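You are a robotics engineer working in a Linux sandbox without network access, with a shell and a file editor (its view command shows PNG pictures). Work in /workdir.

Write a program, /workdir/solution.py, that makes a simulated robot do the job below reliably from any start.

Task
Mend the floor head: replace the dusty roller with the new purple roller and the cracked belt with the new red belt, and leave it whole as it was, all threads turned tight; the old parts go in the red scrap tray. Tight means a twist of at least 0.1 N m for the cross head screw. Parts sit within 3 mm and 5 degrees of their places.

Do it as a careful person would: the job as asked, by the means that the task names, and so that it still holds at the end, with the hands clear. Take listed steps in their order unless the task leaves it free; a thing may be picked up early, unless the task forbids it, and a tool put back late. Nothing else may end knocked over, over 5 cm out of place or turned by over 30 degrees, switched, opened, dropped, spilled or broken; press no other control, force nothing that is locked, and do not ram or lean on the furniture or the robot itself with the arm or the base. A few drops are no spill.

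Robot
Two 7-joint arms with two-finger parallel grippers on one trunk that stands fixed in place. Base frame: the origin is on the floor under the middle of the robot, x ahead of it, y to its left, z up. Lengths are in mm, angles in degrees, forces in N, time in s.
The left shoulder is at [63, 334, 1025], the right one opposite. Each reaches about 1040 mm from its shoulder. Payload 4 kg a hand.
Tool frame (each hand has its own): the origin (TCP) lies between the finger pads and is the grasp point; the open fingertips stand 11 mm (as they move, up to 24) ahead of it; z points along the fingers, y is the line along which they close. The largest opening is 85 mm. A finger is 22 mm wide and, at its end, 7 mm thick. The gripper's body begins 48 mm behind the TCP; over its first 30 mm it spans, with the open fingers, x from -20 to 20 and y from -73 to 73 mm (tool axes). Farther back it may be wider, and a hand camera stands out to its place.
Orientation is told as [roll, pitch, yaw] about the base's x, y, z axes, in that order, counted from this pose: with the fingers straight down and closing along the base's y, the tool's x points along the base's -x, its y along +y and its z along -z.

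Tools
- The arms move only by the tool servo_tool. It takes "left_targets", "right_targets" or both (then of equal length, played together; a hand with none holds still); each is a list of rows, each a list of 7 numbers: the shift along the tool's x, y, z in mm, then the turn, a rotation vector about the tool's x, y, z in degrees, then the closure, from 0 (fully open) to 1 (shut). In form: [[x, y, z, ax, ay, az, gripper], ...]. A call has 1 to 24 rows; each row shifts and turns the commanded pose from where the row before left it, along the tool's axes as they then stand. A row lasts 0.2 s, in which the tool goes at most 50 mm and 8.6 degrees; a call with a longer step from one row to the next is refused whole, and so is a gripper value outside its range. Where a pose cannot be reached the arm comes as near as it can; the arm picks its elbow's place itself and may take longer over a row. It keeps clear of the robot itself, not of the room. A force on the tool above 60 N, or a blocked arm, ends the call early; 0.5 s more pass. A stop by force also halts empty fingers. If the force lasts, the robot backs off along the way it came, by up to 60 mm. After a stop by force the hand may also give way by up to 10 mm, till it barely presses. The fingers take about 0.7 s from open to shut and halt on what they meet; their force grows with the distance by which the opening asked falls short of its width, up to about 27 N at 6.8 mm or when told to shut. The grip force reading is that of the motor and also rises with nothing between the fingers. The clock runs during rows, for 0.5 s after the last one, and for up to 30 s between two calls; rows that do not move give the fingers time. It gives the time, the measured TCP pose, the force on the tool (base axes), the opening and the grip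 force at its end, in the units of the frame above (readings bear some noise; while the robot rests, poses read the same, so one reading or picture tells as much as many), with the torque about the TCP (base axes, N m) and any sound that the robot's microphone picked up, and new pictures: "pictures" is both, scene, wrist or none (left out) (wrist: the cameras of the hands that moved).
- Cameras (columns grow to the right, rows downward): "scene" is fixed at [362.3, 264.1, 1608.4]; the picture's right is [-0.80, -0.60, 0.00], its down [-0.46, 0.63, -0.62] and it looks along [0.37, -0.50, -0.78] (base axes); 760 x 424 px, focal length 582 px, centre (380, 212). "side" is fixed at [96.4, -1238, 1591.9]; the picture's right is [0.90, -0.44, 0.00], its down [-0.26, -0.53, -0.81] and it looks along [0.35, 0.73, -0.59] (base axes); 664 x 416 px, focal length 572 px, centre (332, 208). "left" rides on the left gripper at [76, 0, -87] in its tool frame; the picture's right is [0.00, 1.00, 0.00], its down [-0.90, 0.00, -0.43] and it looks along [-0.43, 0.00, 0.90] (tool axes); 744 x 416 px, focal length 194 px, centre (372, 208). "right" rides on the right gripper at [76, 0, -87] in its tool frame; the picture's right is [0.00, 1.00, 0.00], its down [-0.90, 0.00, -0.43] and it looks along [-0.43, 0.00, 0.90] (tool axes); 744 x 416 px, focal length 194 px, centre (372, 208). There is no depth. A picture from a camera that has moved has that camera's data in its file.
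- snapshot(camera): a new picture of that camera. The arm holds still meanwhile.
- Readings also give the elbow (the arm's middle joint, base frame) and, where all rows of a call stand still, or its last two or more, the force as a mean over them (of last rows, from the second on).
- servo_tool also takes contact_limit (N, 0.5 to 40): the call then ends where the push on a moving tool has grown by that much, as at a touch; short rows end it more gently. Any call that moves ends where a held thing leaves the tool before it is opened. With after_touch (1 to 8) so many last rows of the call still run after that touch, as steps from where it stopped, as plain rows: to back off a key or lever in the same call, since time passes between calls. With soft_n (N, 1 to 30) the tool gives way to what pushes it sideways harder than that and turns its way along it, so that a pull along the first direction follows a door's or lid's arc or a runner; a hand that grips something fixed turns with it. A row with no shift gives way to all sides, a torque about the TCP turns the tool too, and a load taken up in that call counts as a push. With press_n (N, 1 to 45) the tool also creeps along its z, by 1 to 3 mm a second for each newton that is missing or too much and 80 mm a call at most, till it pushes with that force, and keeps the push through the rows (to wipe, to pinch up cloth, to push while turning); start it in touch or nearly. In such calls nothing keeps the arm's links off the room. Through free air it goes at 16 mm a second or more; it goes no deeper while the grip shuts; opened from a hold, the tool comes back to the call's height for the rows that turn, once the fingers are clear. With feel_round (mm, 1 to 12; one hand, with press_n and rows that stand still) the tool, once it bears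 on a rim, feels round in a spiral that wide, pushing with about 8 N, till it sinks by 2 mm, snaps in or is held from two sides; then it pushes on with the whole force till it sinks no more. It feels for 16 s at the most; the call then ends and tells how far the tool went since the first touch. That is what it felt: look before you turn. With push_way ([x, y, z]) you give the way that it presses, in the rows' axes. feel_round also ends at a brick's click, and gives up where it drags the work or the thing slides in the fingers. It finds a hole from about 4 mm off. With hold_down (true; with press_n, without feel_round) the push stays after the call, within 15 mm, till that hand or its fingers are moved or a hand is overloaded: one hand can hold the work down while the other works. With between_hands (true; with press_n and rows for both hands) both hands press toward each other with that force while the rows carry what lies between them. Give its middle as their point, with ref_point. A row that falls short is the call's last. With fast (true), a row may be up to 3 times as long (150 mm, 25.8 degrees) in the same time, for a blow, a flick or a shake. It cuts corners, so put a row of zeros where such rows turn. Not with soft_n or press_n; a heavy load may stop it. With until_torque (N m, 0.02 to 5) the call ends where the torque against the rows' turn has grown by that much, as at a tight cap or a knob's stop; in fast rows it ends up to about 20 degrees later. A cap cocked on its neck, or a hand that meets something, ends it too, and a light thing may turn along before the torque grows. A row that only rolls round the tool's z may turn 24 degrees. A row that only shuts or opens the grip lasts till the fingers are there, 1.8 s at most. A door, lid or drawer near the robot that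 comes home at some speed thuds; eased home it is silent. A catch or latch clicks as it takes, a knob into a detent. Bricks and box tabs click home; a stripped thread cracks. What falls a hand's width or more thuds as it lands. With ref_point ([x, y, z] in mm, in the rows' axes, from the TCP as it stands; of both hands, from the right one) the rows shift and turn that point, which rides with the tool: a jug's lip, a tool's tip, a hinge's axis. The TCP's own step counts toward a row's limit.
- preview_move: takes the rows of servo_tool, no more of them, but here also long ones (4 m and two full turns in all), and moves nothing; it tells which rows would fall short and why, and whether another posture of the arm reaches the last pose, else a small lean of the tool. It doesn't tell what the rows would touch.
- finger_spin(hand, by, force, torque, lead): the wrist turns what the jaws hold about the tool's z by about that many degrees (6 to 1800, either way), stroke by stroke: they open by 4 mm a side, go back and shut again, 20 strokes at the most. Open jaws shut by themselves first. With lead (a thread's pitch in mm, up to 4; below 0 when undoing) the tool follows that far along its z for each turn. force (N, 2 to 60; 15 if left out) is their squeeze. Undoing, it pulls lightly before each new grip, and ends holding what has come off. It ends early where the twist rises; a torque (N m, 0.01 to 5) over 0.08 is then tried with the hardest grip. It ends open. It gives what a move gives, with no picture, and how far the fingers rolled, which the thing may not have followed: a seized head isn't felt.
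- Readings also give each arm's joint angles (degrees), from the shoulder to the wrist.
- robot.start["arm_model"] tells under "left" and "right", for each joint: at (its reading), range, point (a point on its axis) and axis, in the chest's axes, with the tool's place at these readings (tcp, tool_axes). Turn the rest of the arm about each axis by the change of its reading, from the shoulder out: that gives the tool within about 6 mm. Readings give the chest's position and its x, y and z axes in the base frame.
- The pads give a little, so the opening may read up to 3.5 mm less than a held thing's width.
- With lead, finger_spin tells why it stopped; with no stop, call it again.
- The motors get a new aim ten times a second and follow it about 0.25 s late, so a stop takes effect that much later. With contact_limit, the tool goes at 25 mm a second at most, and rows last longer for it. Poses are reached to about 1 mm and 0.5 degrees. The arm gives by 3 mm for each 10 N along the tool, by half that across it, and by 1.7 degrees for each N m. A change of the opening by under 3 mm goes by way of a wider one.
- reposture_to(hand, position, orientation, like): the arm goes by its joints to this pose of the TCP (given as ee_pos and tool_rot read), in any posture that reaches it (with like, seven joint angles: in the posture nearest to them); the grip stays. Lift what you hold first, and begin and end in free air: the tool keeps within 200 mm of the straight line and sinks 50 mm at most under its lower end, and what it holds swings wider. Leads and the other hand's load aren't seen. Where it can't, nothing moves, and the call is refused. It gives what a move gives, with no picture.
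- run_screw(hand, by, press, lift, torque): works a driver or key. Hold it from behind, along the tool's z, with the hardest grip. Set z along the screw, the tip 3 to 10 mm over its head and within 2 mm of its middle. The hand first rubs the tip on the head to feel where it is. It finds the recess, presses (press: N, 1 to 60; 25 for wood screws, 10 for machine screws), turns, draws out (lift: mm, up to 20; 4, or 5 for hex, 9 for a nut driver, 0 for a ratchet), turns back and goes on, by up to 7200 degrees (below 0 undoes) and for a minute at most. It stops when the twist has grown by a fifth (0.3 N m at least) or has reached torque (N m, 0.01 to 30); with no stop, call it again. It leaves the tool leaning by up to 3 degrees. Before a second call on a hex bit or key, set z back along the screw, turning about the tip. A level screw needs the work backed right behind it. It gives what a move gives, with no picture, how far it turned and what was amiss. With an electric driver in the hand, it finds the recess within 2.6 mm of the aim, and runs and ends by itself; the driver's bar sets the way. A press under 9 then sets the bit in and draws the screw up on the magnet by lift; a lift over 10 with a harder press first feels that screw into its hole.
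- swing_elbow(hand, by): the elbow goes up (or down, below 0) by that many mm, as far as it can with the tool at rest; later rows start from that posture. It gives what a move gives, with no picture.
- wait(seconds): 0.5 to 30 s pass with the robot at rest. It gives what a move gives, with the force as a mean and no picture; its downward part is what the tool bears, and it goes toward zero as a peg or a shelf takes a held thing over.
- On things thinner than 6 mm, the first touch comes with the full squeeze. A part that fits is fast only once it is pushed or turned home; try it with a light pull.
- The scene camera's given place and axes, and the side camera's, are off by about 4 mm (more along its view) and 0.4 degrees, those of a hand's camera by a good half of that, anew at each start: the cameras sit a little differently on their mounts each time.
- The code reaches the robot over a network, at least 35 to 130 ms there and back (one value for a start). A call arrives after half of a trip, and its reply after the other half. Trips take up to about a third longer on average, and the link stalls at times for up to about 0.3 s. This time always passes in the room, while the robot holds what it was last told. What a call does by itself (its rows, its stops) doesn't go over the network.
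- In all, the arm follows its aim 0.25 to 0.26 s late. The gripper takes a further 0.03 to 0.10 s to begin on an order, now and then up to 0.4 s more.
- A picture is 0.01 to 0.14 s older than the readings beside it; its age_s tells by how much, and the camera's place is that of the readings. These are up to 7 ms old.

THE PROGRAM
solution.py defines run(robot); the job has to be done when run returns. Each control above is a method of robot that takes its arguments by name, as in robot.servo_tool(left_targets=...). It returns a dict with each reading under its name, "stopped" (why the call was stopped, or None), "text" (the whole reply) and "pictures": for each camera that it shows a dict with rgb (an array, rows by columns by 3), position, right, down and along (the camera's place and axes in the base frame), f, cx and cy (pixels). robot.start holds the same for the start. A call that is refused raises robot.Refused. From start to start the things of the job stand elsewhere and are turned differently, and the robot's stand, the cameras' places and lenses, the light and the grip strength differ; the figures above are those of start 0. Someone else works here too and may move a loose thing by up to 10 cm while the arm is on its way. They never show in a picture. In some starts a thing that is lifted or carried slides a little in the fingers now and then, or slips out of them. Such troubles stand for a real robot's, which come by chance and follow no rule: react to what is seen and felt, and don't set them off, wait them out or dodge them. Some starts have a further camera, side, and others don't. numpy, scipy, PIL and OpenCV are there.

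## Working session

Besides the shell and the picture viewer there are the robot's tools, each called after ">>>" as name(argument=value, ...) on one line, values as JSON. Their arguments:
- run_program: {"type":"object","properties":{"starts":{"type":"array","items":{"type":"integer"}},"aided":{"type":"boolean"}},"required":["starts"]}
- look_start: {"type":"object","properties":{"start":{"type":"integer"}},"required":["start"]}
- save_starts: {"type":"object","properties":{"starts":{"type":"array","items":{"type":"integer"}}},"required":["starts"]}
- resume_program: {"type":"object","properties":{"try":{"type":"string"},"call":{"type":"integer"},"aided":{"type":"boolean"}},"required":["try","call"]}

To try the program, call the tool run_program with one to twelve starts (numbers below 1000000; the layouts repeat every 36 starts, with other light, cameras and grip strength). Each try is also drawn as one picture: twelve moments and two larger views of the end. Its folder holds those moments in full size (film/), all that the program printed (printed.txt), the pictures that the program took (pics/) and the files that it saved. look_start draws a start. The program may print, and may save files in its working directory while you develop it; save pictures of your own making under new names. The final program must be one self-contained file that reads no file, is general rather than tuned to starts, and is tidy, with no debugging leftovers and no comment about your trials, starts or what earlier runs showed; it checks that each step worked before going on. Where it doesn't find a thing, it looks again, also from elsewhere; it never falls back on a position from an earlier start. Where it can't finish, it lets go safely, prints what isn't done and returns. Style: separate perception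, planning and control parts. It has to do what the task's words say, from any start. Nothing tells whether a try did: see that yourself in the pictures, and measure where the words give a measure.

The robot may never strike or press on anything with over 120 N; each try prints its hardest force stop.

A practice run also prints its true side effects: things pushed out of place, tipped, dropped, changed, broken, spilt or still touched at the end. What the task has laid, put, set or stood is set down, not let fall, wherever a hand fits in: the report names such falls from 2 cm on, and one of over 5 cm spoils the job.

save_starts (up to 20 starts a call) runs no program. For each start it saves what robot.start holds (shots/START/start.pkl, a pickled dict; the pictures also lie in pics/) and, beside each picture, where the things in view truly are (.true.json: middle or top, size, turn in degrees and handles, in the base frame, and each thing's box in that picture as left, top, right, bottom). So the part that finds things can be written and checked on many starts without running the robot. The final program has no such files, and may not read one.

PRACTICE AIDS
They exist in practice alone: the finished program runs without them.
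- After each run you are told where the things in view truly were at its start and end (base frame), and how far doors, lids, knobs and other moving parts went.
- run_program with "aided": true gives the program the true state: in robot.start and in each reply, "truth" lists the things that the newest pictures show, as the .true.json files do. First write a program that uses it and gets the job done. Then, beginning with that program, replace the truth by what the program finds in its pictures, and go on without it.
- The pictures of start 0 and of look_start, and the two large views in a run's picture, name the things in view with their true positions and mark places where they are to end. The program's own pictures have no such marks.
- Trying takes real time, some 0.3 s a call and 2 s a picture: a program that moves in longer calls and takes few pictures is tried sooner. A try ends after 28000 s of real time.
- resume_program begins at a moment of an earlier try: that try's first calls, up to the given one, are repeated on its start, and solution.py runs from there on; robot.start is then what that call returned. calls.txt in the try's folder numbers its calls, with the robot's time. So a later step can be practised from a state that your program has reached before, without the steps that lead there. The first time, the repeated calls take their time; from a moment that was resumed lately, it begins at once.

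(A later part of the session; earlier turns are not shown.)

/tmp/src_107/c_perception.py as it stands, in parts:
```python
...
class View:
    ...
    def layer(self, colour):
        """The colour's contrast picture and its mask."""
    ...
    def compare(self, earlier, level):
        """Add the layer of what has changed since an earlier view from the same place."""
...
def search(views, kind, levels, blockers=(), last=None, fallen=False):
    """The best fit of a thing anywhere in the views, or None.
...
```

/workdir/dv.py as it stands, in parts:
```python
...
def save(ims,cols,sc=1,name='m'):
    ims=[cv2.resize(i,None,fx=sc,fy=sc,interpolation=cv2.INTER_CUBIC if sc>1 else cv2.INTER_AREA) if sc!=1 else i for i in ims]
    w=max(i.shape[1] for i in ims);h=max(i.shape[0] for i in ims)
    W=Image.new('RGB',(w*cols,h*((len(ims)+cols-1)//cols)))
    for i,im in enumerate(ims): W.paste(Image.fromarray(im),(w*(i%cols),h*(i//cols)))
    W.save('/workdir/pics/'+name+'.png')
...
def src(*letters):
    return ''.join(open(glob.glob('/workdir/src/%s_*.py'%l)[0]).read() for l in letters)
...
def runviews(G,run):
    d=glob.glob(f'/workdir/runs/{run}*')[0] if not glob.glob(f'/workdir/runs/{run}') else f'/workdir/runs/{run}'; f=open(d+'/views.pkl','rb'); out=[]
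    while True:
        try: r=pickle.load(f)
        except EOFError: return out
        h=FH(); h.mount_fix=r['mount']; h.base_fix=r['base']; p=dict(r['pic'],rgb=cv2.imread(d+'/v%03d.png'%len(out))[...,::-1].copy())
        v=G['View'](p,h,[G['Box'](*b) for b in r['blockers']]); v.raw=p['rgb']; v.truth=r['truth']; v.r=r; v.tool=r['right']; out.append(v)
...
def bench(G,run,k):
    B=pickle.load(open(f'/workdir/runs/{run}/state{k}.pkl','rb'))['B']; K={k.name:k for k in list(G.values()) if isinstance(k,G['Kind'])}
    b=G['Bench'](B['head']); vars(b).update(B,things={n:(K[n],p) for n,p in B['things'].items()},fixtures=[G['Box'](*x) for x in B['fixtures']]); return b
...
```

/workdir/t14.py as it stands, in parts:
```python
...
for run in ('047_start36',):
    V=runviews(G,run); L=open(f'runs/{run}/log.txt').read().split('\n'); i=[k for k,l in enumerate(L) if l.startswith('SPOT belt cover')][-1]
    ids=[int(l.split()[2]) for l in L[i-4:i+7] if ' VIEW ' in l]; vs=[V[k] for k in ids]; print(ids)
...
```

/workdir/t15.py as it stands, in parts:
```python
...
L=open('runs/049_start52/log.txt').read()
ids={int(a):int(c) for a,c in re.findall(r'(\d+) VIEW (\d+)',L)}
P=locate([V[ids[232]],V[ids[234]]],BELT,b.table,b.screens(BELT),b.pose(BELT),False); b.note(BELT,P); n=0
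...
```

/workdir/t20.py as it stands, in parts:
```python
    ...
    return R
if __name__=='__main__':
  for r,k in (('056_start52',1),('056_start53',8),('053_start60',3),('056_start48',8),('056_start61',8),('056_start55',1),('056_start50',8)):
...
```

```bash
cd /workdir && for s in 401 426 397 400 402 410 422 424 427 403 404 417; do echo == $s; ls runs/108_start$s/v*.png | wc -l; grep -n "DROP" -A8 runs/108_start$s/log.txt | cut -c1-160 | head -12; done | head -120; sed -n 1,83p src/x_dev.py
```

```text
== 401
71
224:DROP dusty roller [ 624.2 -478.5  809. ]
225-203 r 1  615.7,-473.9,828.2   -4.1,-2.8,150.1 F -0.5,0.7,-0.5 M -0.01,-0.02,0 w 0.0  J -25,50,-15,72,8,60,-19
226:SETBACK the DROP of dusty roller
227-204 r 0 s 615.7,-473.9,828.2   -4.1,-2.8,150.1 F 1,0,-0.2 M 0,-0.01,-0.01 w 0.0  J -25,50,-15,72,8,60,-19
228-205 r 1  615.7,-473.9,828.2   -4.1,-2.8,150.1 F 0.4,0.7,-0.8 M -0.01,0,-0.02 w 8.1  J -25,50,-15,72,8,60,-19
229-206 r 12 c 617.2,-478.6,877.5   -4.1,-2.8,150.1 F 0.2,-0.4,0.3 M 0.03,-0.01,0.01 w 8.1  J -25,47,-15,68,7,67,-18
230-207 l 3  434.6,402.3,1051.2   0,0.2,89.8 F 0.6,-1.1,-0.4 M -0.01,0.01,0.01 w 44.8  J -4,10,8,94,-1,75,103
231-208 r 20  663.8,-551.9,864.9   -1.8,-2.5,20.7 F -0.2,-0.5,0.4 M -0.02,-0.04,-0.02 w 8.1  J -13,52,17,58,-15,67,-130
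232-209 r 1  664.3,-552.1,865.2   -1.8,-2.5,20.7 F 0.4,-0.2,-0.2 M 0.02,-0.02,0.01 w 85.1  J -13,52,17,58,-15,67,-130
233-210 VIEW 41 right
234-211 r 6  742.3,-435.1,868.5   -1.4,-2.9,20.7 F -0.3,-0.7,-0.4 M 0.04,-0.02,0.02 w 85.1  J -3,60,18,41,-16,77,-143
== 426
71
224:DROP dusty roller [ 645.8 -621.9  801.7]
225-203 r 1  655.1,-622.1,820.7   0.4,0,5.5 F -0.3,0.1,-0.7 M -0.02,-0.03,0.02 w 0.0  J -17,61,24,48,-22,73,-137
226:SETBACK the DROP of dusty roller
227-204 r 0 s 655.1,-622.1,820.7   0.4,0,5.5 F -0.1,-0.6,-1 M -0.03,0.01,-0.01 w 0.0  J -17,61,24,48,-22,73,-137
228-205 r 1  655.1,-622.1,820.6   0.4,0,5.5 F -0.9,-0.7,-0.6 M 0.01,0.02,0.01 w 7.9  J -17,61,24,48,-22,73,-137
229-206 r 12 c 655.2,-623.1,872.2   0.4,0,5.5 F 0.3,-1.1,0.2 M -0.02,-0.03,-0.01 w 7.9  J -18,58,25,44,-22,80,-138
230-207 l 3  432.8,402.4,1052.1   0,0.1,90 F -0.1,0.3,0.3 M 0.03,0.02,0.02 w 45.1  J -5,10,7,94,-1,75,102
231-208 r 5  663.6,-553.3,867.6   -2.4,-2.6,20.4 F 0.3,-0.6,0.4 M -0.01,0.01,0.02 w 7.9  J -11,52,20,59,-17,67,-129
232-209 r 1  663.7,-553.4,867.1   -2.4,-2.6,20.4 F -0.4,0.1,0.4 M 0.05,-0.04,0 w 85.3  J -11,52,21,59,-17,67,-129
233-210 VIEW 41 right
234-211 r 6  743,-440.6,863.9   -1.9,-2.6,20.3 F 0.7,0.4,0.2 M 0,0.02,0.03 w 85.3  J -2,60,21,41,-19,77,-142
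== 397
74
247:DROP dusty roller [ 642.4 -466.1  825.8]
248-227 r 1  652,-462.6,845.2   4.6,-2.7,35 F 0.5,0.6,0.3 M -0.01,0,-0.06 w 0.0  J -6,52,19,63,-22,69,-117
249:SETBACK the DROP of dusty roller
250-228 r 0 s 652,-462.6,845.1   4.6,-2.7,35 F 0.8,0.2,-0.3 M 0.02,-0.02,0 w 0.0  J -6,52,19,63,-22,69,-117
251-229 r 1  652,-462.6,845.1   4.6,-2.7,35 F 0.3,-0.9,0.5 M -0.03,-0.04,-0.02 w 8.3  J -6,52,19,63,-22,69,-117
252-230 r 13 c 652.6,-466.2,895.4   4.6,-2.7,35 F -0.2,-0.5,-0.3 M -0.01,0.02,-0.04 w 8.3  J -6,49,20,59,-21,76,-118
253-231 l 3  432.7,400.3,1051.6   0.2,-0.2,90.1 F -0.7,-0.2,-0.2 M -0.02,0.01,0.01 w 45.0  J 4,10,18,94,-3,76,104
254-232 r 5  662.3,-503.8,867.8   -2.1,-1.7,19.9 F -0.7,0,-0.7 M -0.01,0.01,0.01 w 8.3  J -3,51,26,63,-21,67,-131
255-233 r 1  662.2,-503.8,867.9   -2.1,-1.7,19.9 F -0.3,-0.9,-0.4 M 0.01,0.02,0.01 w 85.2  J -3,51,26,63,-21,67,-131
256-234 VIEW 44 right
257-235 r 6  738.4,-387.9,865.1   -1.6,-2,19.9 F -0.8,-0.2,-0.7 M 0.03,0.02,0 w 85.2  J 3,59,26,44,-23,77,-145
== 400
71
223:DROP dusty roller [ 648.7 -265.4  834.2]
224-201 r 1  648.2,-258.9,853.9   -0.2,-14.4,90.4 F -0.4,0.4,0.1 M 0,-0.02,-0.01 w 0.0  J 5,48,11,71,-25,64,-75
225:SETBACK the DROP of dusty roller
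226-202 r 0 s 648.2,-258.9,853.9   -0.2,-14.4,90.4 F 0.3,-0.5,-0.2 M 0.01,0.02,-0.02 w 0.0  J 5,48,11,71,-25,64,-75
227-203 r 1  648.2,-258.9,853.9   -0.2,-14.4,90.5 F -0.2,0.5,0.5 M 0.01,0.01,0 w 7.8  J 5,48,11,71,-25,64,-75
228-204 r 12 c 648.5,-271.9,903   -0.3,-14.4,90.5 F 0.3,-0.2,-0.4 M -0.01,0.03,0.02 w 7.8  J 4,45,12,67,-24,70,-76
229-205 l 3  426.4,395.8,1049.2   0,-0.1,90.1 F 0.5,0.3,-0.2 M -0.02,-0.04,0 w 44.8  J 3,9,15,96,-2,75,103
230-206 r 13  668.4,-504.1,864.5   -1.7,-2.6,20.9 F 0.3,0.2,0.1 M -0.03,0.03,0.03 w 7.8  J -1,53,33,62,-28,68,-126
231-207 r 1  668.4,-504,864.7   -1.8,-2.6,20.9 F 0.6,0.3,-0.1 M 0.02,-0.02,0.02 w 85.1  J -1,53,33,62,-28,68,-126
232-208 VIEW 41 right
233-209 r 6  742.9,-387.1,864.4   -1.4,-3.1,20.9 F -0.3,1.1,0.1 M 0.03,-0.01,0 w 85.1  J 5,60,33,44,-30,77,-141
== 402
71
226:DROP dusty roller [ 623.9 -430.7  815.2]
227-204 r 1  617,-425.9,835   -4.6,-6.1,130.1 F 0.2,0.4,-1.1 M 0.02,-0.01,0.05 w 0.2  J -11,47,5,74,-12,60,-28
228:SETBACK the DROP of dusty roller
229-205 r 0 s 617,-425.9,835   -4.6,-6.1,130.1 F -0.2,-0.9,0.4 M -0.01,-0.04,-0.04 w 0.2  J -11,47,5,74,-12,60,-28
230-206 r 1  617,-425.9,835   -4.6,-6.1,130.1 F 0,0,0.9 M 0.02,0.01,0.02 w 7.9  J -11,47,5,74,-12,60,-28
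231-207 r 12 c 617.1,-431.8,884.5   -4.6,-6.1,130.1 F -0.6,-0.6,-1.8 M 0,-0.01,-0.01 w 7.9  J -11,44,5,71,-12,67,-29
232-208 l 3  430,402.3,1047.8   0.1,0.5,89.9 F -0.1,0.4,-0.8 M 0.02,-0.01,0.01 w 45.1  J 1,10,16,95,-3,75,105
233-209 r 17  665.2,-504,864.7   -0.7,-1.7,20.5 F -0.9,0.3,-1 M -0.02,0,0.01 w 7.9  J -1,53,34,61,-29,70,-126
234-210 r 1  665.2,-504,864.8   -0.7,-1.7,20.5 F -0.8,1.1,0.1 M -0.01,-0.02,0 w 85.0  J -1,53,34,61,-29,70,-126
235-211 VIEW 41 right
236-212 r 6  742.8,-391,865.4   -0.7,-1.8,20.3 F -0.6,0,-0.3 M 0,0.01,0.05 w 85.0  J 4,62,33,41,-30,80,-142
== 410
73
238:DROP dusty roller [ 621.4 -432.1  807. ]
239-215 r 1  615.8,-424.8,826.9   -4.5,-8.7,120.1 F 0.1,0.1,-0.3 M 0,-0.01,0.01 w 0.0  J -9,48,10,75,-19,61,-33
240:SETBACK the DROP of dusty roller
241-216 r 0 s 615.7,-424.8,826.9   -4.5,-8.7,120.1 F -0.4,0.3,0.3 M -0.02,0.03,0.01 w 0.0  J -9,48,10,75,-19,61,-33
242-217 r 1  615.7,-424.8,826.9   -4.5,-8.7,120.1 F -0.3,-0.7,-0.5 M 0.02,-0.03,-0.01 w 8.2  J -9,48,10,75,-19,61,-33
243-218 r 12 c 617.1,-433.7,875.9   -4.5,-8.7,120.1 F -0.7,0.9,0 M 0.01,0.03,0 w 8.2  J -10,45,11,71,-18,68,-34
244-219 l 3  427.2,399.1,1049.6   -0.1,0.1,90.2 F 1.2,0.5,0 M 0.01,0.01,-0.03 w 44.5  J 4,9,18,95,-3,75,104
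245-220 r 16  662.7,-505.3,863.5   -0.9,-2.6,20 F 1.1,0,0 M -0.03,0,-0.02 w 8.2  J 0,53,37,63,-32,69,-124
246-221 r 1  662.8,-505.4,863.7   -1,-2.6,20 F -0.4,-0.4,-0.1 M -0.03,-0.03,0.02 w 85.2  J 0,53,37,63,-32,69,-124
247-222 VIEW 43 right
248-223 r 6  741,-390.7,865.7   -0.3,-2.6,19.8 F -0.6,-0.5,-1 M 0.02,-0.03,0.01 w 85.2  J 5,61,36,43,-33,79,-141
== 422
58
235:DROP dusty roller [ 648.4 -266.2  824.7]
236-211 r 1  647.7,-260,845.7   0,-14.1,90 F -0.2,0.4,-0.4 M -0.02,0,0.02 w 0.0  J 7,48,15,71,-29,64,-73
237:SETBACK the DROP of dusty roller
238-212 r 0 s 647.7,-260,845.7   0,-14.1,90 F 0.1,-0.1,0.5 M -0.03,-0.02,0.03 w 0.0  J 7,48,15,71,-29,64,-73
239-213 r 1  647.7,-260,845.7   0,-14.1,90 F 0.8,0.1,-0.2 M 0.01,0,-0.01 w 8.0  J 7,48,15,71,-29,64,-73
240-214 r 12 c 647.8,-272.1,895   0,-14.1,90 F 0.3,0.6,-0.3 M 0,0.02,0.02 w 8.0  J 6,45,16,68,-27,70,-74
241-215 l 3  430.4,399.3,1052   0.2,-0.1,89.9 F -0.1,-0.2,-0.1 M 0.02,-0.02,-0.04 w 44.5  J 4,9,18,94,-3,75,104
242-216 r 13  666.2,-503.7,865.4   -2.3,-2.3,20.2 F -0.1,-0.7,-0.1 M -0.02,0,0 w 8.0  J 0,53,37,63,-31,69,-125
243-217 r 1  666.1,-503.8,865.6   -2.3,-2.4,20.2 F -0.4,-0.5,-0.5 M 0,0.03,0.01 w 85.4  J 0,53,37,63,-31,69,-125
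244-218 VIEW 42 right
245-219 r 6  741.6,-389.3,866.7   -1.7,-2.5,20.6 F 0.2,0,0.1 M -0.02,-0.03,0 w 85.4  J 6,61,37,44,-32,78,-141
--
== 424
73
225:DROP dusty roller [ 647.8 -335.6  832.7]
226-204 r 1  648.5,-328.7,852.8   0.9,-13.1,84.8 F 0.8,-0.1,-0.1 M 0.02,-0.01,0 w 0.0  J -5,48,2,70,-16,63,-80
227:SETBACK the DROP of dusty roller
228-205 r 0 s 648.5,-328.7,852.8   0.9,-13.1,84.8 F -0.3,0.6,-0.1 M -0.03,-0.01,0 w 0.0  J -5,48,2,70,-16,63,-80
229-206 r 1  648.5,-328.7,852.8   0.9,-13.1,84.8 F 0.8,0.2,-0.2 M 0.02,0,-0.02 w 8.3  J -5,48,2,70,-16,63,-80
230-207 r 13 c 648.2,-338.8,900.8   0.9,-13.1,84.8 F 0.2,-0.4,-0.2 M 0.03,-0.02,0.01 w 8.3  J -6,45,2,66,-15,70,-81
231-208 l 3  430.6,399.9,1051.4   0.2,0.1,89.8 F 0.2,0.7,-0.5 M 0.02,0,0.01 w 44.7  J -3,10,9,94,-1,75,102
232-209 r 13  663.1,-550.3,865.1   -2.2,-1.9,19.7 F 0.4,0,0.5 M -0.04,-0.03,0.02 w 8.3  J -10,53,23,58,-19,68,-129
233-210 r 1  663.1,-550.3,865.1   -2.2,-1.9,19.7 F 0.6,-0.3,1 M -0.01,0.02,0.01 w 85.1  J -10,53,23,58,-19,68,-129
234-211 VIEW 41 right
235-212 r 6  744.1,-437.1,865.1   -1.5,-2.6,19.4 F 0.3,-0.4,0.9 M 0,0.01,0.01 w 85.1  J -2,61,23,40,-21,78,-143
--
== 427
117
225:DROP dusty roller [ 648.4 -266.   829.7]
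226-203 r 1  647.1,-259.7,850.8   -0.2,-14.2,90.3 F 0.2,-0.3,-0.2 M -0.01,-0.02,-0.03 w 0.0  J 7,48,15,71,-28,64,-73
227:SETBACK the DROP of dusty roller
228-204 r 0 s 647.1,-259.7,850.9   -0.2,-14.2,90.3 F 0.4,0.1,-0.1 M -0.05,-0.01,0.02 w 0.0  J 7,48,15,71,-28,64,-73
229-205 r 1  647.1,-259.7,850.9   -0.2,-14.2,90.3 F -0.3,0.1,-0.2 M -0.01,0.02,0.01 w 8.0  J 7,48,15,71,-28,64,-73
230-206 r 12 c 646.4,-272.3,900.1   -0.2,-14.2,90.3 F 0.7,0.2,-0.1 M -0.01,0.01,0 w 8.0  J 6,45,16,68,-27,70,-74
231-207 l 3  432.9,401.3,1051   0.2,0.1,89.5 F -0.3,-0.5,-0.2 M -0.02,0,0.02 w 44.7  J 1,10,15,94,-2,75,104
232-208 r 13  662.8,-503.4,865.2   -1.6,-2.6,20.5 F -0.1,-0.1,0.5 M 0.04,-0.01,0 w 8.0  J 0,53,36,64,-31,69,-124
233-209 r 1  662.8,-503.4,865.3   -1.6,-2.6,20.5 F 0.1,0.2,0 M -0.03,0,-0.02 w 84.9  J 0,53,36,64,-31,69,-124
234-210 VIEW 42 right
235-211 r 6  742.8,-388.4,865.9   -1.3,-2.8,20.3 F 0.7,-0.3,-0.4 M -0.02,0,-0.01 w 84.9  J 6,61,36,44,-32,78,-141
--

# ---------------- dev only
import pickle as _pk, time as _tm, traceback as _tb, base64 as _b64, zlib as _zl
np.set_printoptions(precision=1, suppress=True, linewidth=200)
_D=dict(n=0,views=[],truth=None,job=None)
def note(*a):
    with open('log.txt','a') as f: print(*a,file=f)
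_ask=Link.ask
def _ask2(self,control,**k):
    try: r=_ask(self,control,**k)
    except Setback as e: note('REFUSED',control,e); raise
    _D['n']+=1
    if control=='snapshot':
        _D['truth']=r.get('truth'); _D['pic']=r['pictures'][k['camera']]
    elif control=='preview_move':
        if 'every row is in reach' not in r['text']: note(_D['n'],'preview',r['text'][:260].replace('\n',' '),len(list(k.values())[0]))
    else:
        s='left' if 'left_targets' in k else 'right'
        ex=[l for l in r['text'].split('\n') if not l.startswith(('left_','right_','chest','t:','right joints allow','stops so','left joints allow'))]
        ex=' / '.join(ex).replace('stopped in row','row').replace(' (right hand)','').replace("the force on the tool changed by as much as was asked; the commanded pose now lies on the row's line, as far along as the tool got",'touch')[:200]
        f=lambda v:','.join('%g'%x for x in v)
        note(_D['n'],s[0],len(k.get(s+'_targets',[])),''.join(o[0] for o in k if 'targets' not in o),f(r[s+'_ee_pos']),' ',f(r[s+'_tool_rot']),'F',f(r[s+'_contact_force']),'M',f(r[s+'_moment']),'w',r[s+'_gripper_width'],ex,'J',','.join('%d'%x for x in r[s+'_joint angles']))
    return r
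Link.ask=_ask2
_look=Handler.look
def _look2(self,hand,at=None):
    v=_look(self,hand,at); p=dict(_D['pic']); i=len(_D['views']); _D['views'].append(0)
    cv2.imwrite('v%03d.png'%i,p.pop('rgb')[...,::-1])
    with open('views.pkl','ab') as f: _pk.dump(dict(pic=p,side=hand.side,mount=hand.mount_fix,base=hand.base_fix,blockers=[tuple(b) for b in v.blockers],truth=_D['truth'],right=self.right.pose,left=self.left.pose,grip=self.right.load.grip if self.right.load else None,head=self.bench.head if self.bench else None),f)
    note(_D['n'],'VIEW',i,hand.side); return v
Handler.look=_look2
_NAMES={'sole plate':'grey sole plate','belt cover':'yellow belt cover','new roller':'purple roller','new belt':'red belt','screwdriver':'electric cross screwdriver','scrap tray':'scrap','dusty roller':'dusty roller','cracked belt':'cracked'}
def _tru(kind):
    return ' ; '.join(' '.join(str(t[k]).replace('.0,',',').replace('.0]',']') for k in ('centre','yaw','tilt','pivot','axis') if t.get(k) is not None) for t in _D['truth'] or [] if t['name'].startswith(_NAMES[kind.name]))
_REF={'sole plate':(-30.5,8,6),'belt cover':(0,-2.5,-13),'new roller':(0,13,0),'dusty roller':(0,13,0),'screwdriver':(0,0,-136)}
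def _ps(kind,P): return '%s %s'%(apply(P,_REF.get(kind.name,(0,0,0))),rotvec(P))
_spot=Handler.spot
def _spot2(self,kind,views):
    r=_spot(self,kind,views); note('SPOT',kind.name,_ps(kind,self.bench.pose(kind)) if r else None,'| T',_tru(kind)); return r
Handler.spot=_spot2
_fit=in_fingers
def in_fingers(*a,**k):
    r=_fit(*a,**k); _D['fit']=r; return r
_gauge=Handler.gauge
def _gauge2(self,h,*a):
    g=h.load.grip; K=h.load.kind
    try: return _gauge(self,h,*a)
    finally:
        d=inv(g)@h.load.grip; note('GAUGE',K.name,_ps(K,h.load_pose),'d',place(d),rotvec(d),'%.2f %d'%_D['fit'][1:],'| T',_tru(K))
Handler.gauge=_gauge2
_gd=Job.gauge_driver
def _gd2(self):
    _gd(self); P=self.right.load_pose; note('TIP',apply(inv(self.bench.head)@P,DRIVER_TIP)+[685,-268,780],rotvec(P),'| T',_tru(DRIVER).split(';')[-1])
Job.gauge_driver=_gd2
_KINDS={k.name:k for k in list(globals().values()) if isinstance(k,Kind)}
def _state(job):
    S={k:v for k,v in vars(job).items() if k not in('link','left','right','bench','earlier_views')}
    H={h.side:dict(vars(h),link=None,load=h.load and (h.load.kind.name,*h.load[1:])) for h in (job.left,job.right)}
    B=job.bench and dict(vars(job.bench),things={n:p for n,(k,p) in job.bench.things.items()},fixtures=[tuple(b) for b in job.bench.fixtures])
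    return dict(S=S,H=H,B=B,n=_D['n'])
def _restore(job,st):
    vars(job).update(st['S']); _D['n']=st['n']
    for h in (job.left,job.right):
        d=st['H'][h.side]; vars(h).update(d,link=job.link,load=d['load'] and Load(_KINDS[d['load'][0]],*d['load'][1:]))
    B=st['B']; job.bench=Bench(B['head']); vars(job.bench).update(B,things={n:(_KINDS[n],p) for n,p in B['things'].items()},fixtures=[Box(*b) for b in B['fixtures']])
_D['out']=[]
def _sb(self,m): Exception.__init__(self,m); note('SETBACK',m); _D['out'].append('%d:%s'%(_D.get('step',-1),m[4:34]))
Setback.__init__=_sb
def run(robot):
    job=Job(robot); t0=_tm.time(); out=_D['out']
    _FIRST,_LAST,hook=0,_END,_HOOK
    if robot.start['t']>0:
        _,_FIRST,_LAST,hook,st=min(_STATES,key=lambda s:abs(s[0]-robot.start['t'])); _restore(job,_pk.loads(_zl.decompress(_b64.b64decode(st))))
    S=job.steps()
    if hook: S=globals()[hook](job,S) or []
    i=_FIRST
    for i,(name,step) in list(enumerate(S))[_FIRST:_LAST]:
        _pk.dump(_state(job),open('state%d.pkl'%i,'wb')); note('STEP',i,name,'call',_D['n'],'t',job.link.reply['t'],'real %.0f'%(_tm.time()-t0))
        _D['step']=i
        try: bad=job.attempt(step,_TRIES)
        except Exception: note('CRASH',_tb.format_exc()); print(out,_tb.format_exc()[-100:]); return
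        if bad: print('FAILED',out[-2:]); return
    _pk.dump(_state(job),open('state%d.pkl'%(i+1),'wb')); note('END real %.0f'%(_tm.time()-t0)); print('ok',len(out))
```

```bash
cd /workdir && cat > t27.py <<'E'
from dv import *
import warnings,re,sys; warnings.simplefilter('ignore')
G={'note':lambda *a:None}; exec(src(*'abcdef'),G); globals().update({k:v for k,v in G.items() if k not in('bench',)})
def case(s,r='108',step=6,what='dusty roller'):
    run='%s_start%d'%(r,s); L=open(f'runs/{run}/log.txt').read(); a=L.index('STEP %d'%step); d=L.index('DROP '+what)
    e=[int(x) for x in re.findall(r'VIEW (\d+)',L[a:d])][:5]; l=[int(x) for x in re.findall(r'VIEW (\d+)',L[d:])][:5]
    V=runviews(G,run); b=bench(G,run,step)
    for i,j in zip(e,l): V[j].compare(V[i],b.table+30)
    T=[t for j in l for t in V[j].truth if t['name'].startswith(what)]
    return b,[V[i] for i in e],[V[j] for j in l],T[0] if T else None
if __name__=='__main__':
    ims=[]
    for s in map(int,sys.argv[1:]):
        b,E,W,t=case(s); print(s,t and {k:t[k] for k in t if k in('centre','yaw','tilt','size','axis')},b.table)
        o=np.argsort([-v.layer('changed')[1].sum() for v in W])[:2]
        for k in o:
            v=W[k]; ims+=[v.raw,np.uint8(np.dstack([np.clip(v.layer('changed')[0]*3,0,255),v.layer('changed')[1]*120,v.layer('changed')[1]*120]))]
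    save(ims,4,0.62)
E
python t27.py 401 426 397 400 402 410
```

```text
401 {'centre': [637.0, -447.0, 744.0], 'size': [220.0, 37.0, 37.0], 'yaw': 2.0, 'tilt': 159} 720.0179350358027
426 {'centre': [681.0, -653.0, 749.0], 'size': [220.0, 37.0, 37.0], 'yaw': -179.0, 'tilt': 81} 719.8537046509671
397 {'centre': [669.0, -446.0, 754.0], 'size': [220.0, 37.0, 37.0], 'yaw': -150.0, 'tilt': 11} 719.9454321818675
400 {'centre': [646.0, -256.0, 787.0], 'size': [220.0, 37.0, 37.0], 'yaw': -91.0, 'tilt': 42} 720.0799259474509
402 {'centre': [590.0, -501.0, 743.0], 'size': [220.0, 37.0, 37.0], 'yaw': 1.0, 'tilt': 6} 719.4734153698892
410 {'centre': [622.0, -416.0, 764.0], 'size': [220.0, 37.0, 37.0], 'yaw': -61.0, 'tilt': 64} 719.7270699356687
```

View /workdir/pics/m.png

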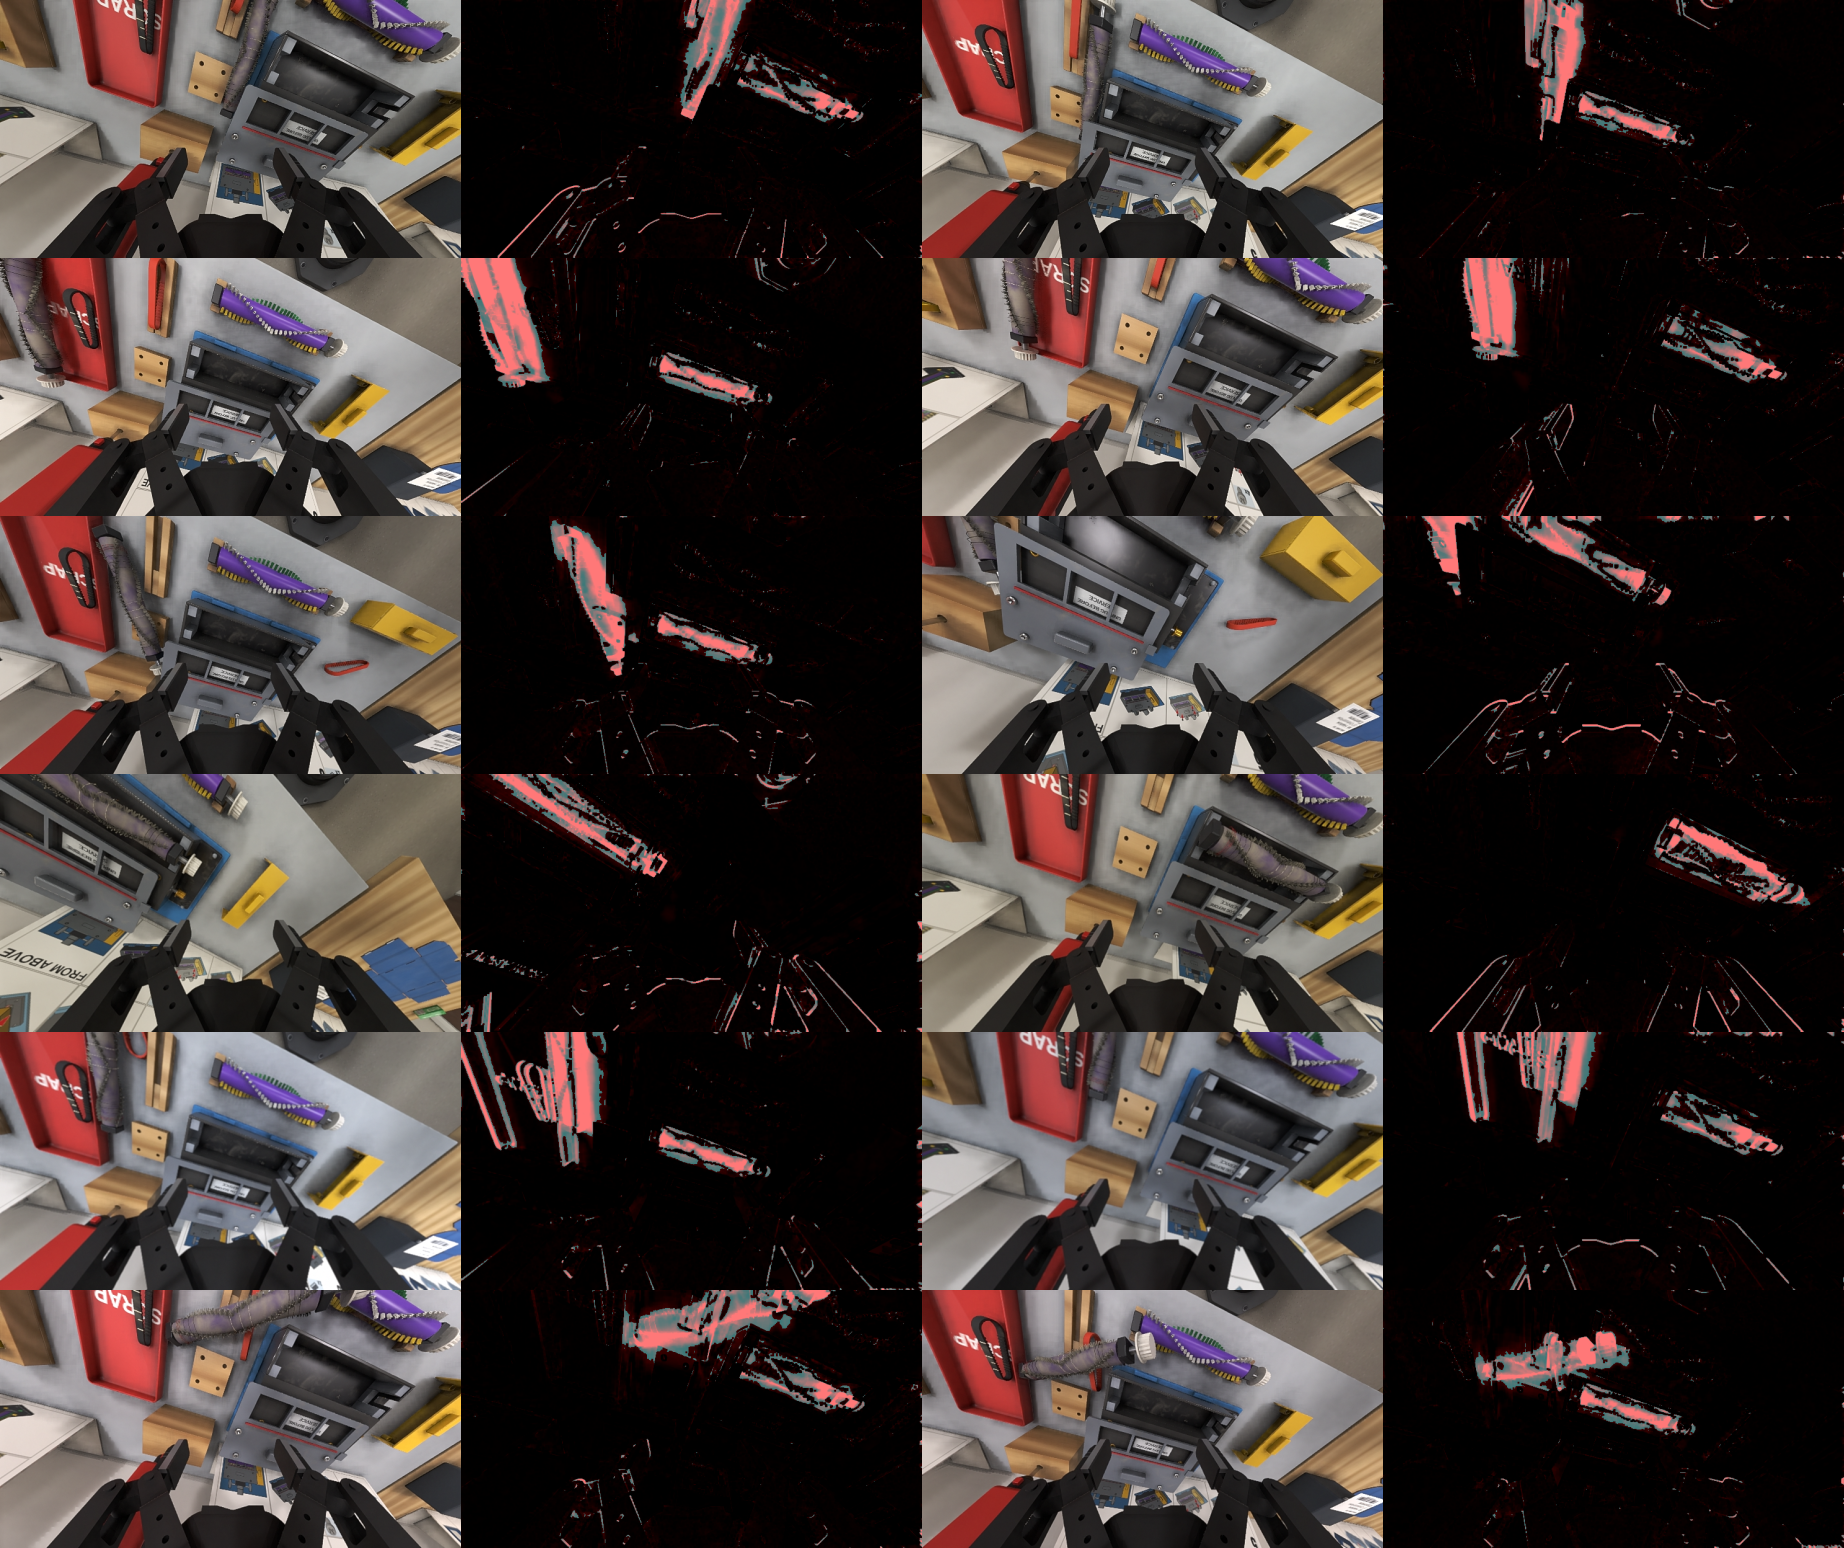

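```bash
cd /workdir && cat > t28.py <<'E'
from t27 import *
def dusty(v):
    r,g,b=cv2.split(cv2.medianBlur(v.rgb,5))
    m=(r-2*g+b>0.05*r+1)&(r-g>0.04*r)&(r-g<0.3*r)&(b-g<0.28*b)&(g-b<0.12*g)&(r>35)
    m=ndimage.binary_opening(ndimage.binary_closing(m,iterations=1),iterations=2)
    return m,(r-2*g+b)/(r+5)
if __name__=='__main__':
    ims=[]
    for s in map(int,sys.argv[1:]):
        b,E,W,t=case(s)
        o=np.argsort([-dusty(v)[0].sum() for v in W])[:2]
        for k in o:
            v=W[k]; m,c=dusty(v); ims+=[v.raw,np.uint8(np.dstack([np.clip(c*800,0,255),m*200,m*200]))]
    save(ims,4,0.62)
E
python t28.py 401 426 397 400 402 410
```

```text
(no output)
```

View /workdir/pics/m.png

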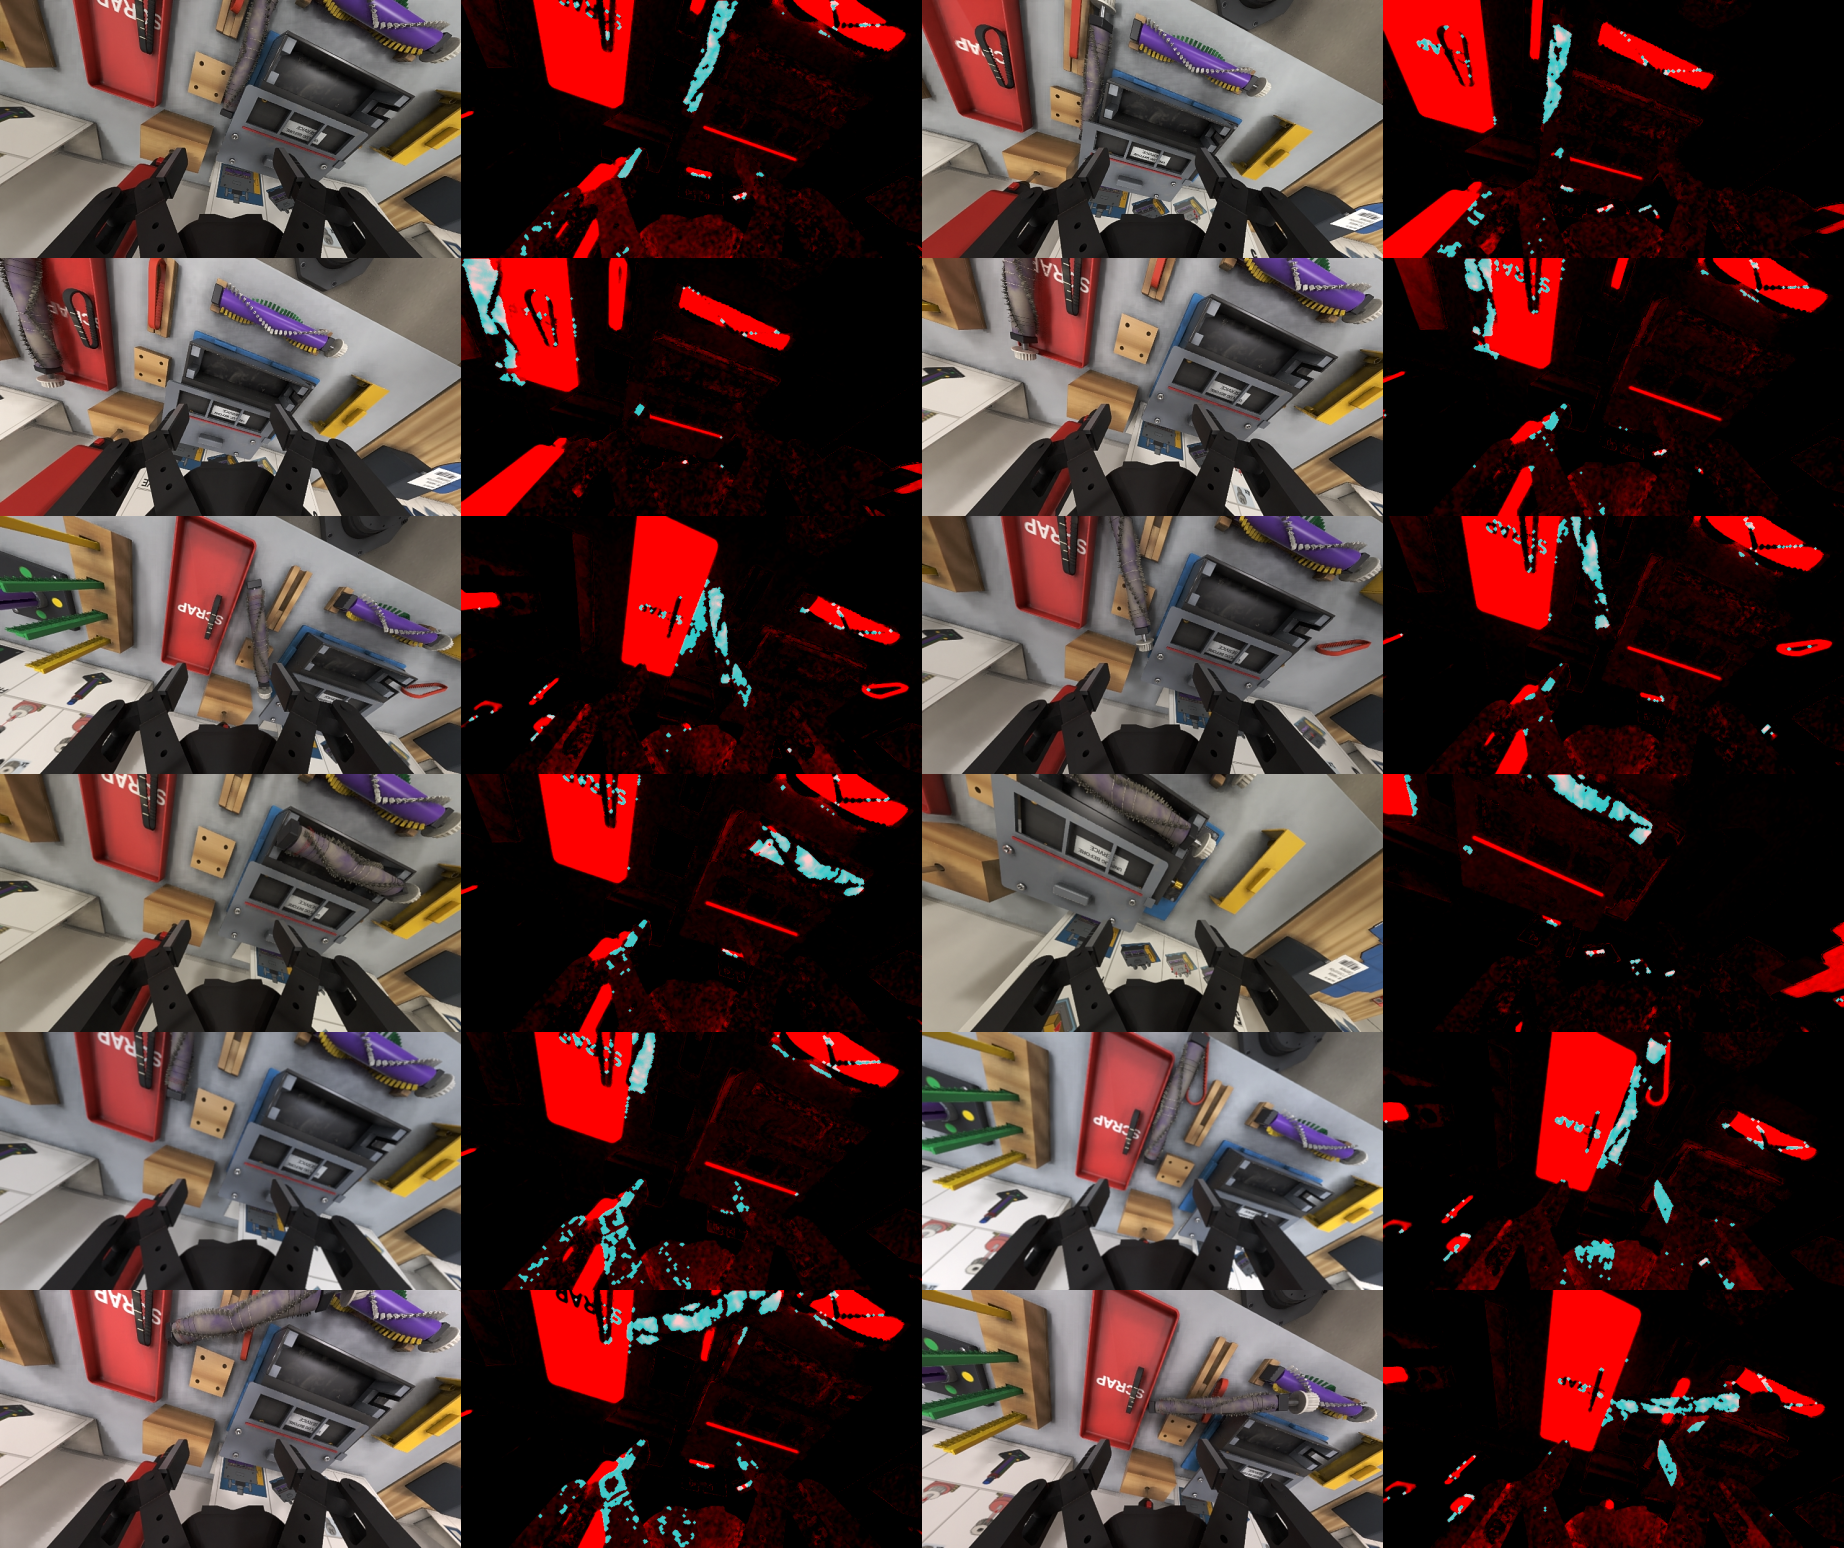

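```bash
cd /workdir && grep -n "OLD_ROLLER\|changed\|def in_tray\|def in_channel\|def note_fall\|def screens\|def vantage\|def tray_places\|def roller_grasps\|def unrolled" -A0 src/*.py; sed -n 1,91p src/a_head.py | grep -n "^def \|^import\|^from"; python - <<'E'
import re
s=open('/workdir/src/d_planning.py').read()
for n in ('in_tray','in_channel','note_fall','screens','vantage','tray_places','roller_grasps','unrolled','ranked','solids','note','forget','beside_head'):
    m=re.search(r'( *)def %s\(.*?\n(?=\n*(\1|)(def |class |[A-Z]))'%n,s,re.S); print(m.group(0) if m else 'no '+n)
E
tail -20 src/d_planning.py
```

```text
src/b_shapes.py:140:# The old parts have no telling colour; they show as what has changed since an earlier picture.
src/b_shapes.py:141:OLD_ROLLER = ROLLER._replace(name="dusty roller", colour="changed",
src/b_shapes.py:142:                             shape=[Patch("changed", [apply(turn(x=90), rounded(14, 14, 14, (-123, 97)))])])
src/b_shapes.py:143:OLD_BELT = BELT._replace(name="cracked belt", colour="changed", shape=[Patch("changed", belt_segments())])
--
src/c_perception.py:48:        """Add the layer of what has changed since an earlier view from the same place."""
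--
src/c_perception.py:54:        self.layers["changed"] = 100 * change, np.float32(change > 0.2)
--
src/d_planning.py:88:    def note_fall(self, kind, pose):
--
src/d_planning.py:112:    def screens(self, kind):
--
src/d_planning.py:122:    def in_channel(self, roller):
--
src/d_planning.py:127:    def in_tray(self, kind):
--
src/d_planning.py:157:    def vantage(self, point, body):
--
src/d_planning.py:225:    def tray_places(self, kind, grip, aside, now):
--
src/d_planning.py:298:def unrolled(pose):
--
src/d_planning.py:304:def roller_grasps(pose):
--
src/f_job.py:111:        if kind.colour == "changed":
--
src/f_job.py:560:            if OLD_ROLLER.name not in self.bench.fallen:
--
src/f_job.py:562:            if not (OLD_ROLLER.name in self.bench.fallen and self.spot(OLD_ROLLER, self.look_for_changes())):
src/f_job.py:563:                self.bench.note(OLD_ROLLER, self.bench.head @ next(self.old_roller_places))
src/f_job.py:564:            if self.bench.in_tray(OLD_ROLLER):
--
src/f_job.py:566:            self.take_roller(OLD_ROLLER)
--
src/x_dev.py:20:        ex=' / '.join(ex).replace('stopped in row','row').replace(' (right hand)','').replace("the force on the tool changed by as much as was asked; the commanded pose now lies on the row's line, as far along as the tool got",'touch')[:200]
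6:import functools
7:import itertools
8:from collections import namedtuple
9:from contextlib import suppress
11:import cv2
12:import numpy as np
13:from numpy.linalg import inv, norm
14:from scipy import ndimage
15:from scipy.spatial import cKDTree
16:from scipy.spatial.transform import Rotation
23:def shift(x=0.0, y=0.0, z=0.0):
29:def turn(x=0.0, y=0.0, z=0.0):
36:def nudge(six):
40:def place(pose):
44:def attitude(pose):
48:def rotvec(pose):
52:def heading(pose, axis=0):
56:def apply(pose, points):
60:def apart(a, b):
69:def lean_and_yaw(pose):
77:def between(a, b, share):
84:def steps(a, b, length, angle):
    def in_tray(self, kind):
        spine = corners(kind.solids[0]) * (kind.solids[0].half > 20)
        return np.all(np.abs(apply(inv(self.pose(TRAY)) @ self.pose(kind), spine)) < (125, 45, 35))

    def in_channel(self, roller):
        """Whether a roller lies so deep in the head that no fingers fit beside it."""
        x, y, z = apply(inv(self.head @ ROLLER_SEAT) @ roller, ROLLER_MIDDLE) - ROLLER_MIDDLE
        return abs(x) < 12 and abs(y) < 30 and z < 16

    def note_fall(self, kind, pose):
        self.note(kind, shift(z=self.table - pose[2, 3]) @ pose)
        self.fallen.add(kind.name)

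    def screens(self, kind):
        """What may hide a thing; a fallen one may lie in the open head."""
        if kind.name in self.fallen:
            return moved(OPEN_HEAD_WALLS, self.head)
        return self.solids(kind)

    def vantage(self, point, body):
        """A clear pose of the right hand from which its camera looks down on a point."""
        points, (ahead, across, _) = skin(body, 25), point - SHOULDERS["right"]
        bearing = np.degrees(np.arctan2(across, ahead))
        for back, height in itertools.product(range(30, 300, 50), (230, 280, 330, 380)):
            tool = (shift(*point[:2], self.table + height) @ turn(z=bearing) @ shift(x=-back) @ turn(y=-back / 10)
                    @ turn(z=max(20 - bearing, 15)) @ DOWN @ shift(*-CAMERA_ON_HAND))
            if not overreach("right", tool) and self.clearance(apply(tool, points)) > 20:
                break
        return tool

    def tray_places(self, kind, grip, aside, now):
        """Poses of a held thing lengthwise in the tray, some way aside from its middle; the lesser turn first."""
        tray, rest = self.pose(TRAY), rest_for(kind, grip)
        spot = tray @ turn(z=0 if tray[0, 0] > 0 else 180) @ shift(0, aside, 4)
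        centred = shift(x=-(rest @ kind.solids[0].pose)[0, 3]) @ rest
        return sorted((spot @ turn(z=yaw) @ centred for yaw in (0, 180)), key=lambda pose: apart(pose, now)[1])

def roller_grasps(pose):
    """Best round the roller's middle, leaning with its end blocks; close to a wall, leaning far and barely open."""
    level, roll = unrolled(pose)
    square, grasps = np.clip(roll, -17, 17), []
    leans = [(lean, 50) for lean in (square, -17, -8, 0, 8, 17)] + [(-34, 43), (34, 43)]
    for y, (lean, opening), pitch, yaw in itertools.product((0, -45, 45), leans, (0, -25, 25), (90, 270)):
        tool = (inv(pose) @ level @ shift(y=ROLLER_HOLD + y) @ turn(y=lean) @ turn(x=pitch) @ turn(z=yaw) @ DOWN
                @ shift(z=-18.5))
        cost = abs(lean - square) / 2 + abs(pitch) / 2 + abs(y) / 4 + yaw / 90 + 6 * (not fit_for_slots(inv(tool)))
        grasps.append(Grasp(tool, opening, ROLLER_WIDTH, cost))
    return grasps

def unrolled(pose):
    """A roller's pose without its roll, and how far its square end blocks are from level."""
    roll = np.degrees(np.arctan2(-pose[2, 0], pose[2, 2]))
    return pose @ turn(y=-roll), (roll + 45) % 90 - 45

    def ranked(self, kind, pose, grasps):
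        """The grasps in reach of the right hand, the clearest and cheapest first."""
        def worth(grasp):
            tool = pose @ grasp.tool
            points = approach(tool, grasp.opening)
            gap = self.clearance(points, kind)
            room = self.room_at(points[points[:, 2] < self.table + CLUTTER_HEIGHT]).min(initial=4)
            repeats = sum(np.exp(-np.hypot(*apart(tool, failed @ turn(z=flip))) / 25)
                          for failed in self.failed_grasps for flip in (0, 180))
            freedom = min(gap, 8) / 2 + 2 * min(gap - 2, 0) + np.clip(min(room, 4 * room), -12, 4)
            return freedom - grasp.cost - 5 * repeats

        possible = (grasp for grasp in grasps if self.allows(pose @ grasp.tool, grasp.opening))
        return sorted(possible, key=worth, reverse=True)

    def solids(self, without=None):
        return self.fixtures + [solid for kind, pose in self.things.values() if kind is not without
                                for solid in moved(kind.solids, pose)]

    def note(self, kind, pose):
        self.things[kind.name] = kind, pose
        if kind is BELT:
            self.depth = max(self.depth, (inv(self.head) @ pose)[0, 3] + BELT.solids[0].half[0])

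    def forget(self, kind):
        del self.things[kind.name]
        self.fallen.discard(kind.name)

    def beside_head(self):
        """The things that lie where others are laid aside."""
        return [kind for kind, pose in self.things.values() if (inv(self.head) @ pose)[1, 3] > 150]


def cover_grasps(pose):
    """Across the handle. A cover that has fallen over is taken by the handle's ends, or else by an end wall."""
    if pose[2, 2] > 0.8:
        return [Grasp(shift(z=3.5) @ pitched(pitch, yaw) @ canted(cant), 28, 12, cost + abs(cant) + abs(pitch), cant)
                for yaw, cost in ((180, 0), (0, 6)) for cant in (0, -12, 12) for pitch in (0, -15, 15, -28, 28)]

    def fingers(slant):
        return turn(x=slant) @ turn(z=-90 * np.sign(slant)) @ DOWN @ shift(z=-FINGERTIP)

    return ([Grasp(shift(z=16.8) @ fingers(slant) @ shift(z=7), 52, 38, abs(slant) / 20)
             for slant in (-75, -65, -55, 55, 65, 75)]
            + [Grasp(shift(x, -13, -28) @ fingers(slant) @ shift(z=4), 18, 2.5, 10 + abs(slant) / 15)
               for x in (-66.5, 66.5) for slant in (90, 120, 145, -145)])


def driver_grasps(_):
    return [Grasp(turn(y=-55) @ DOWN @ shift(z=-6), 70, 42, 0)]
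```

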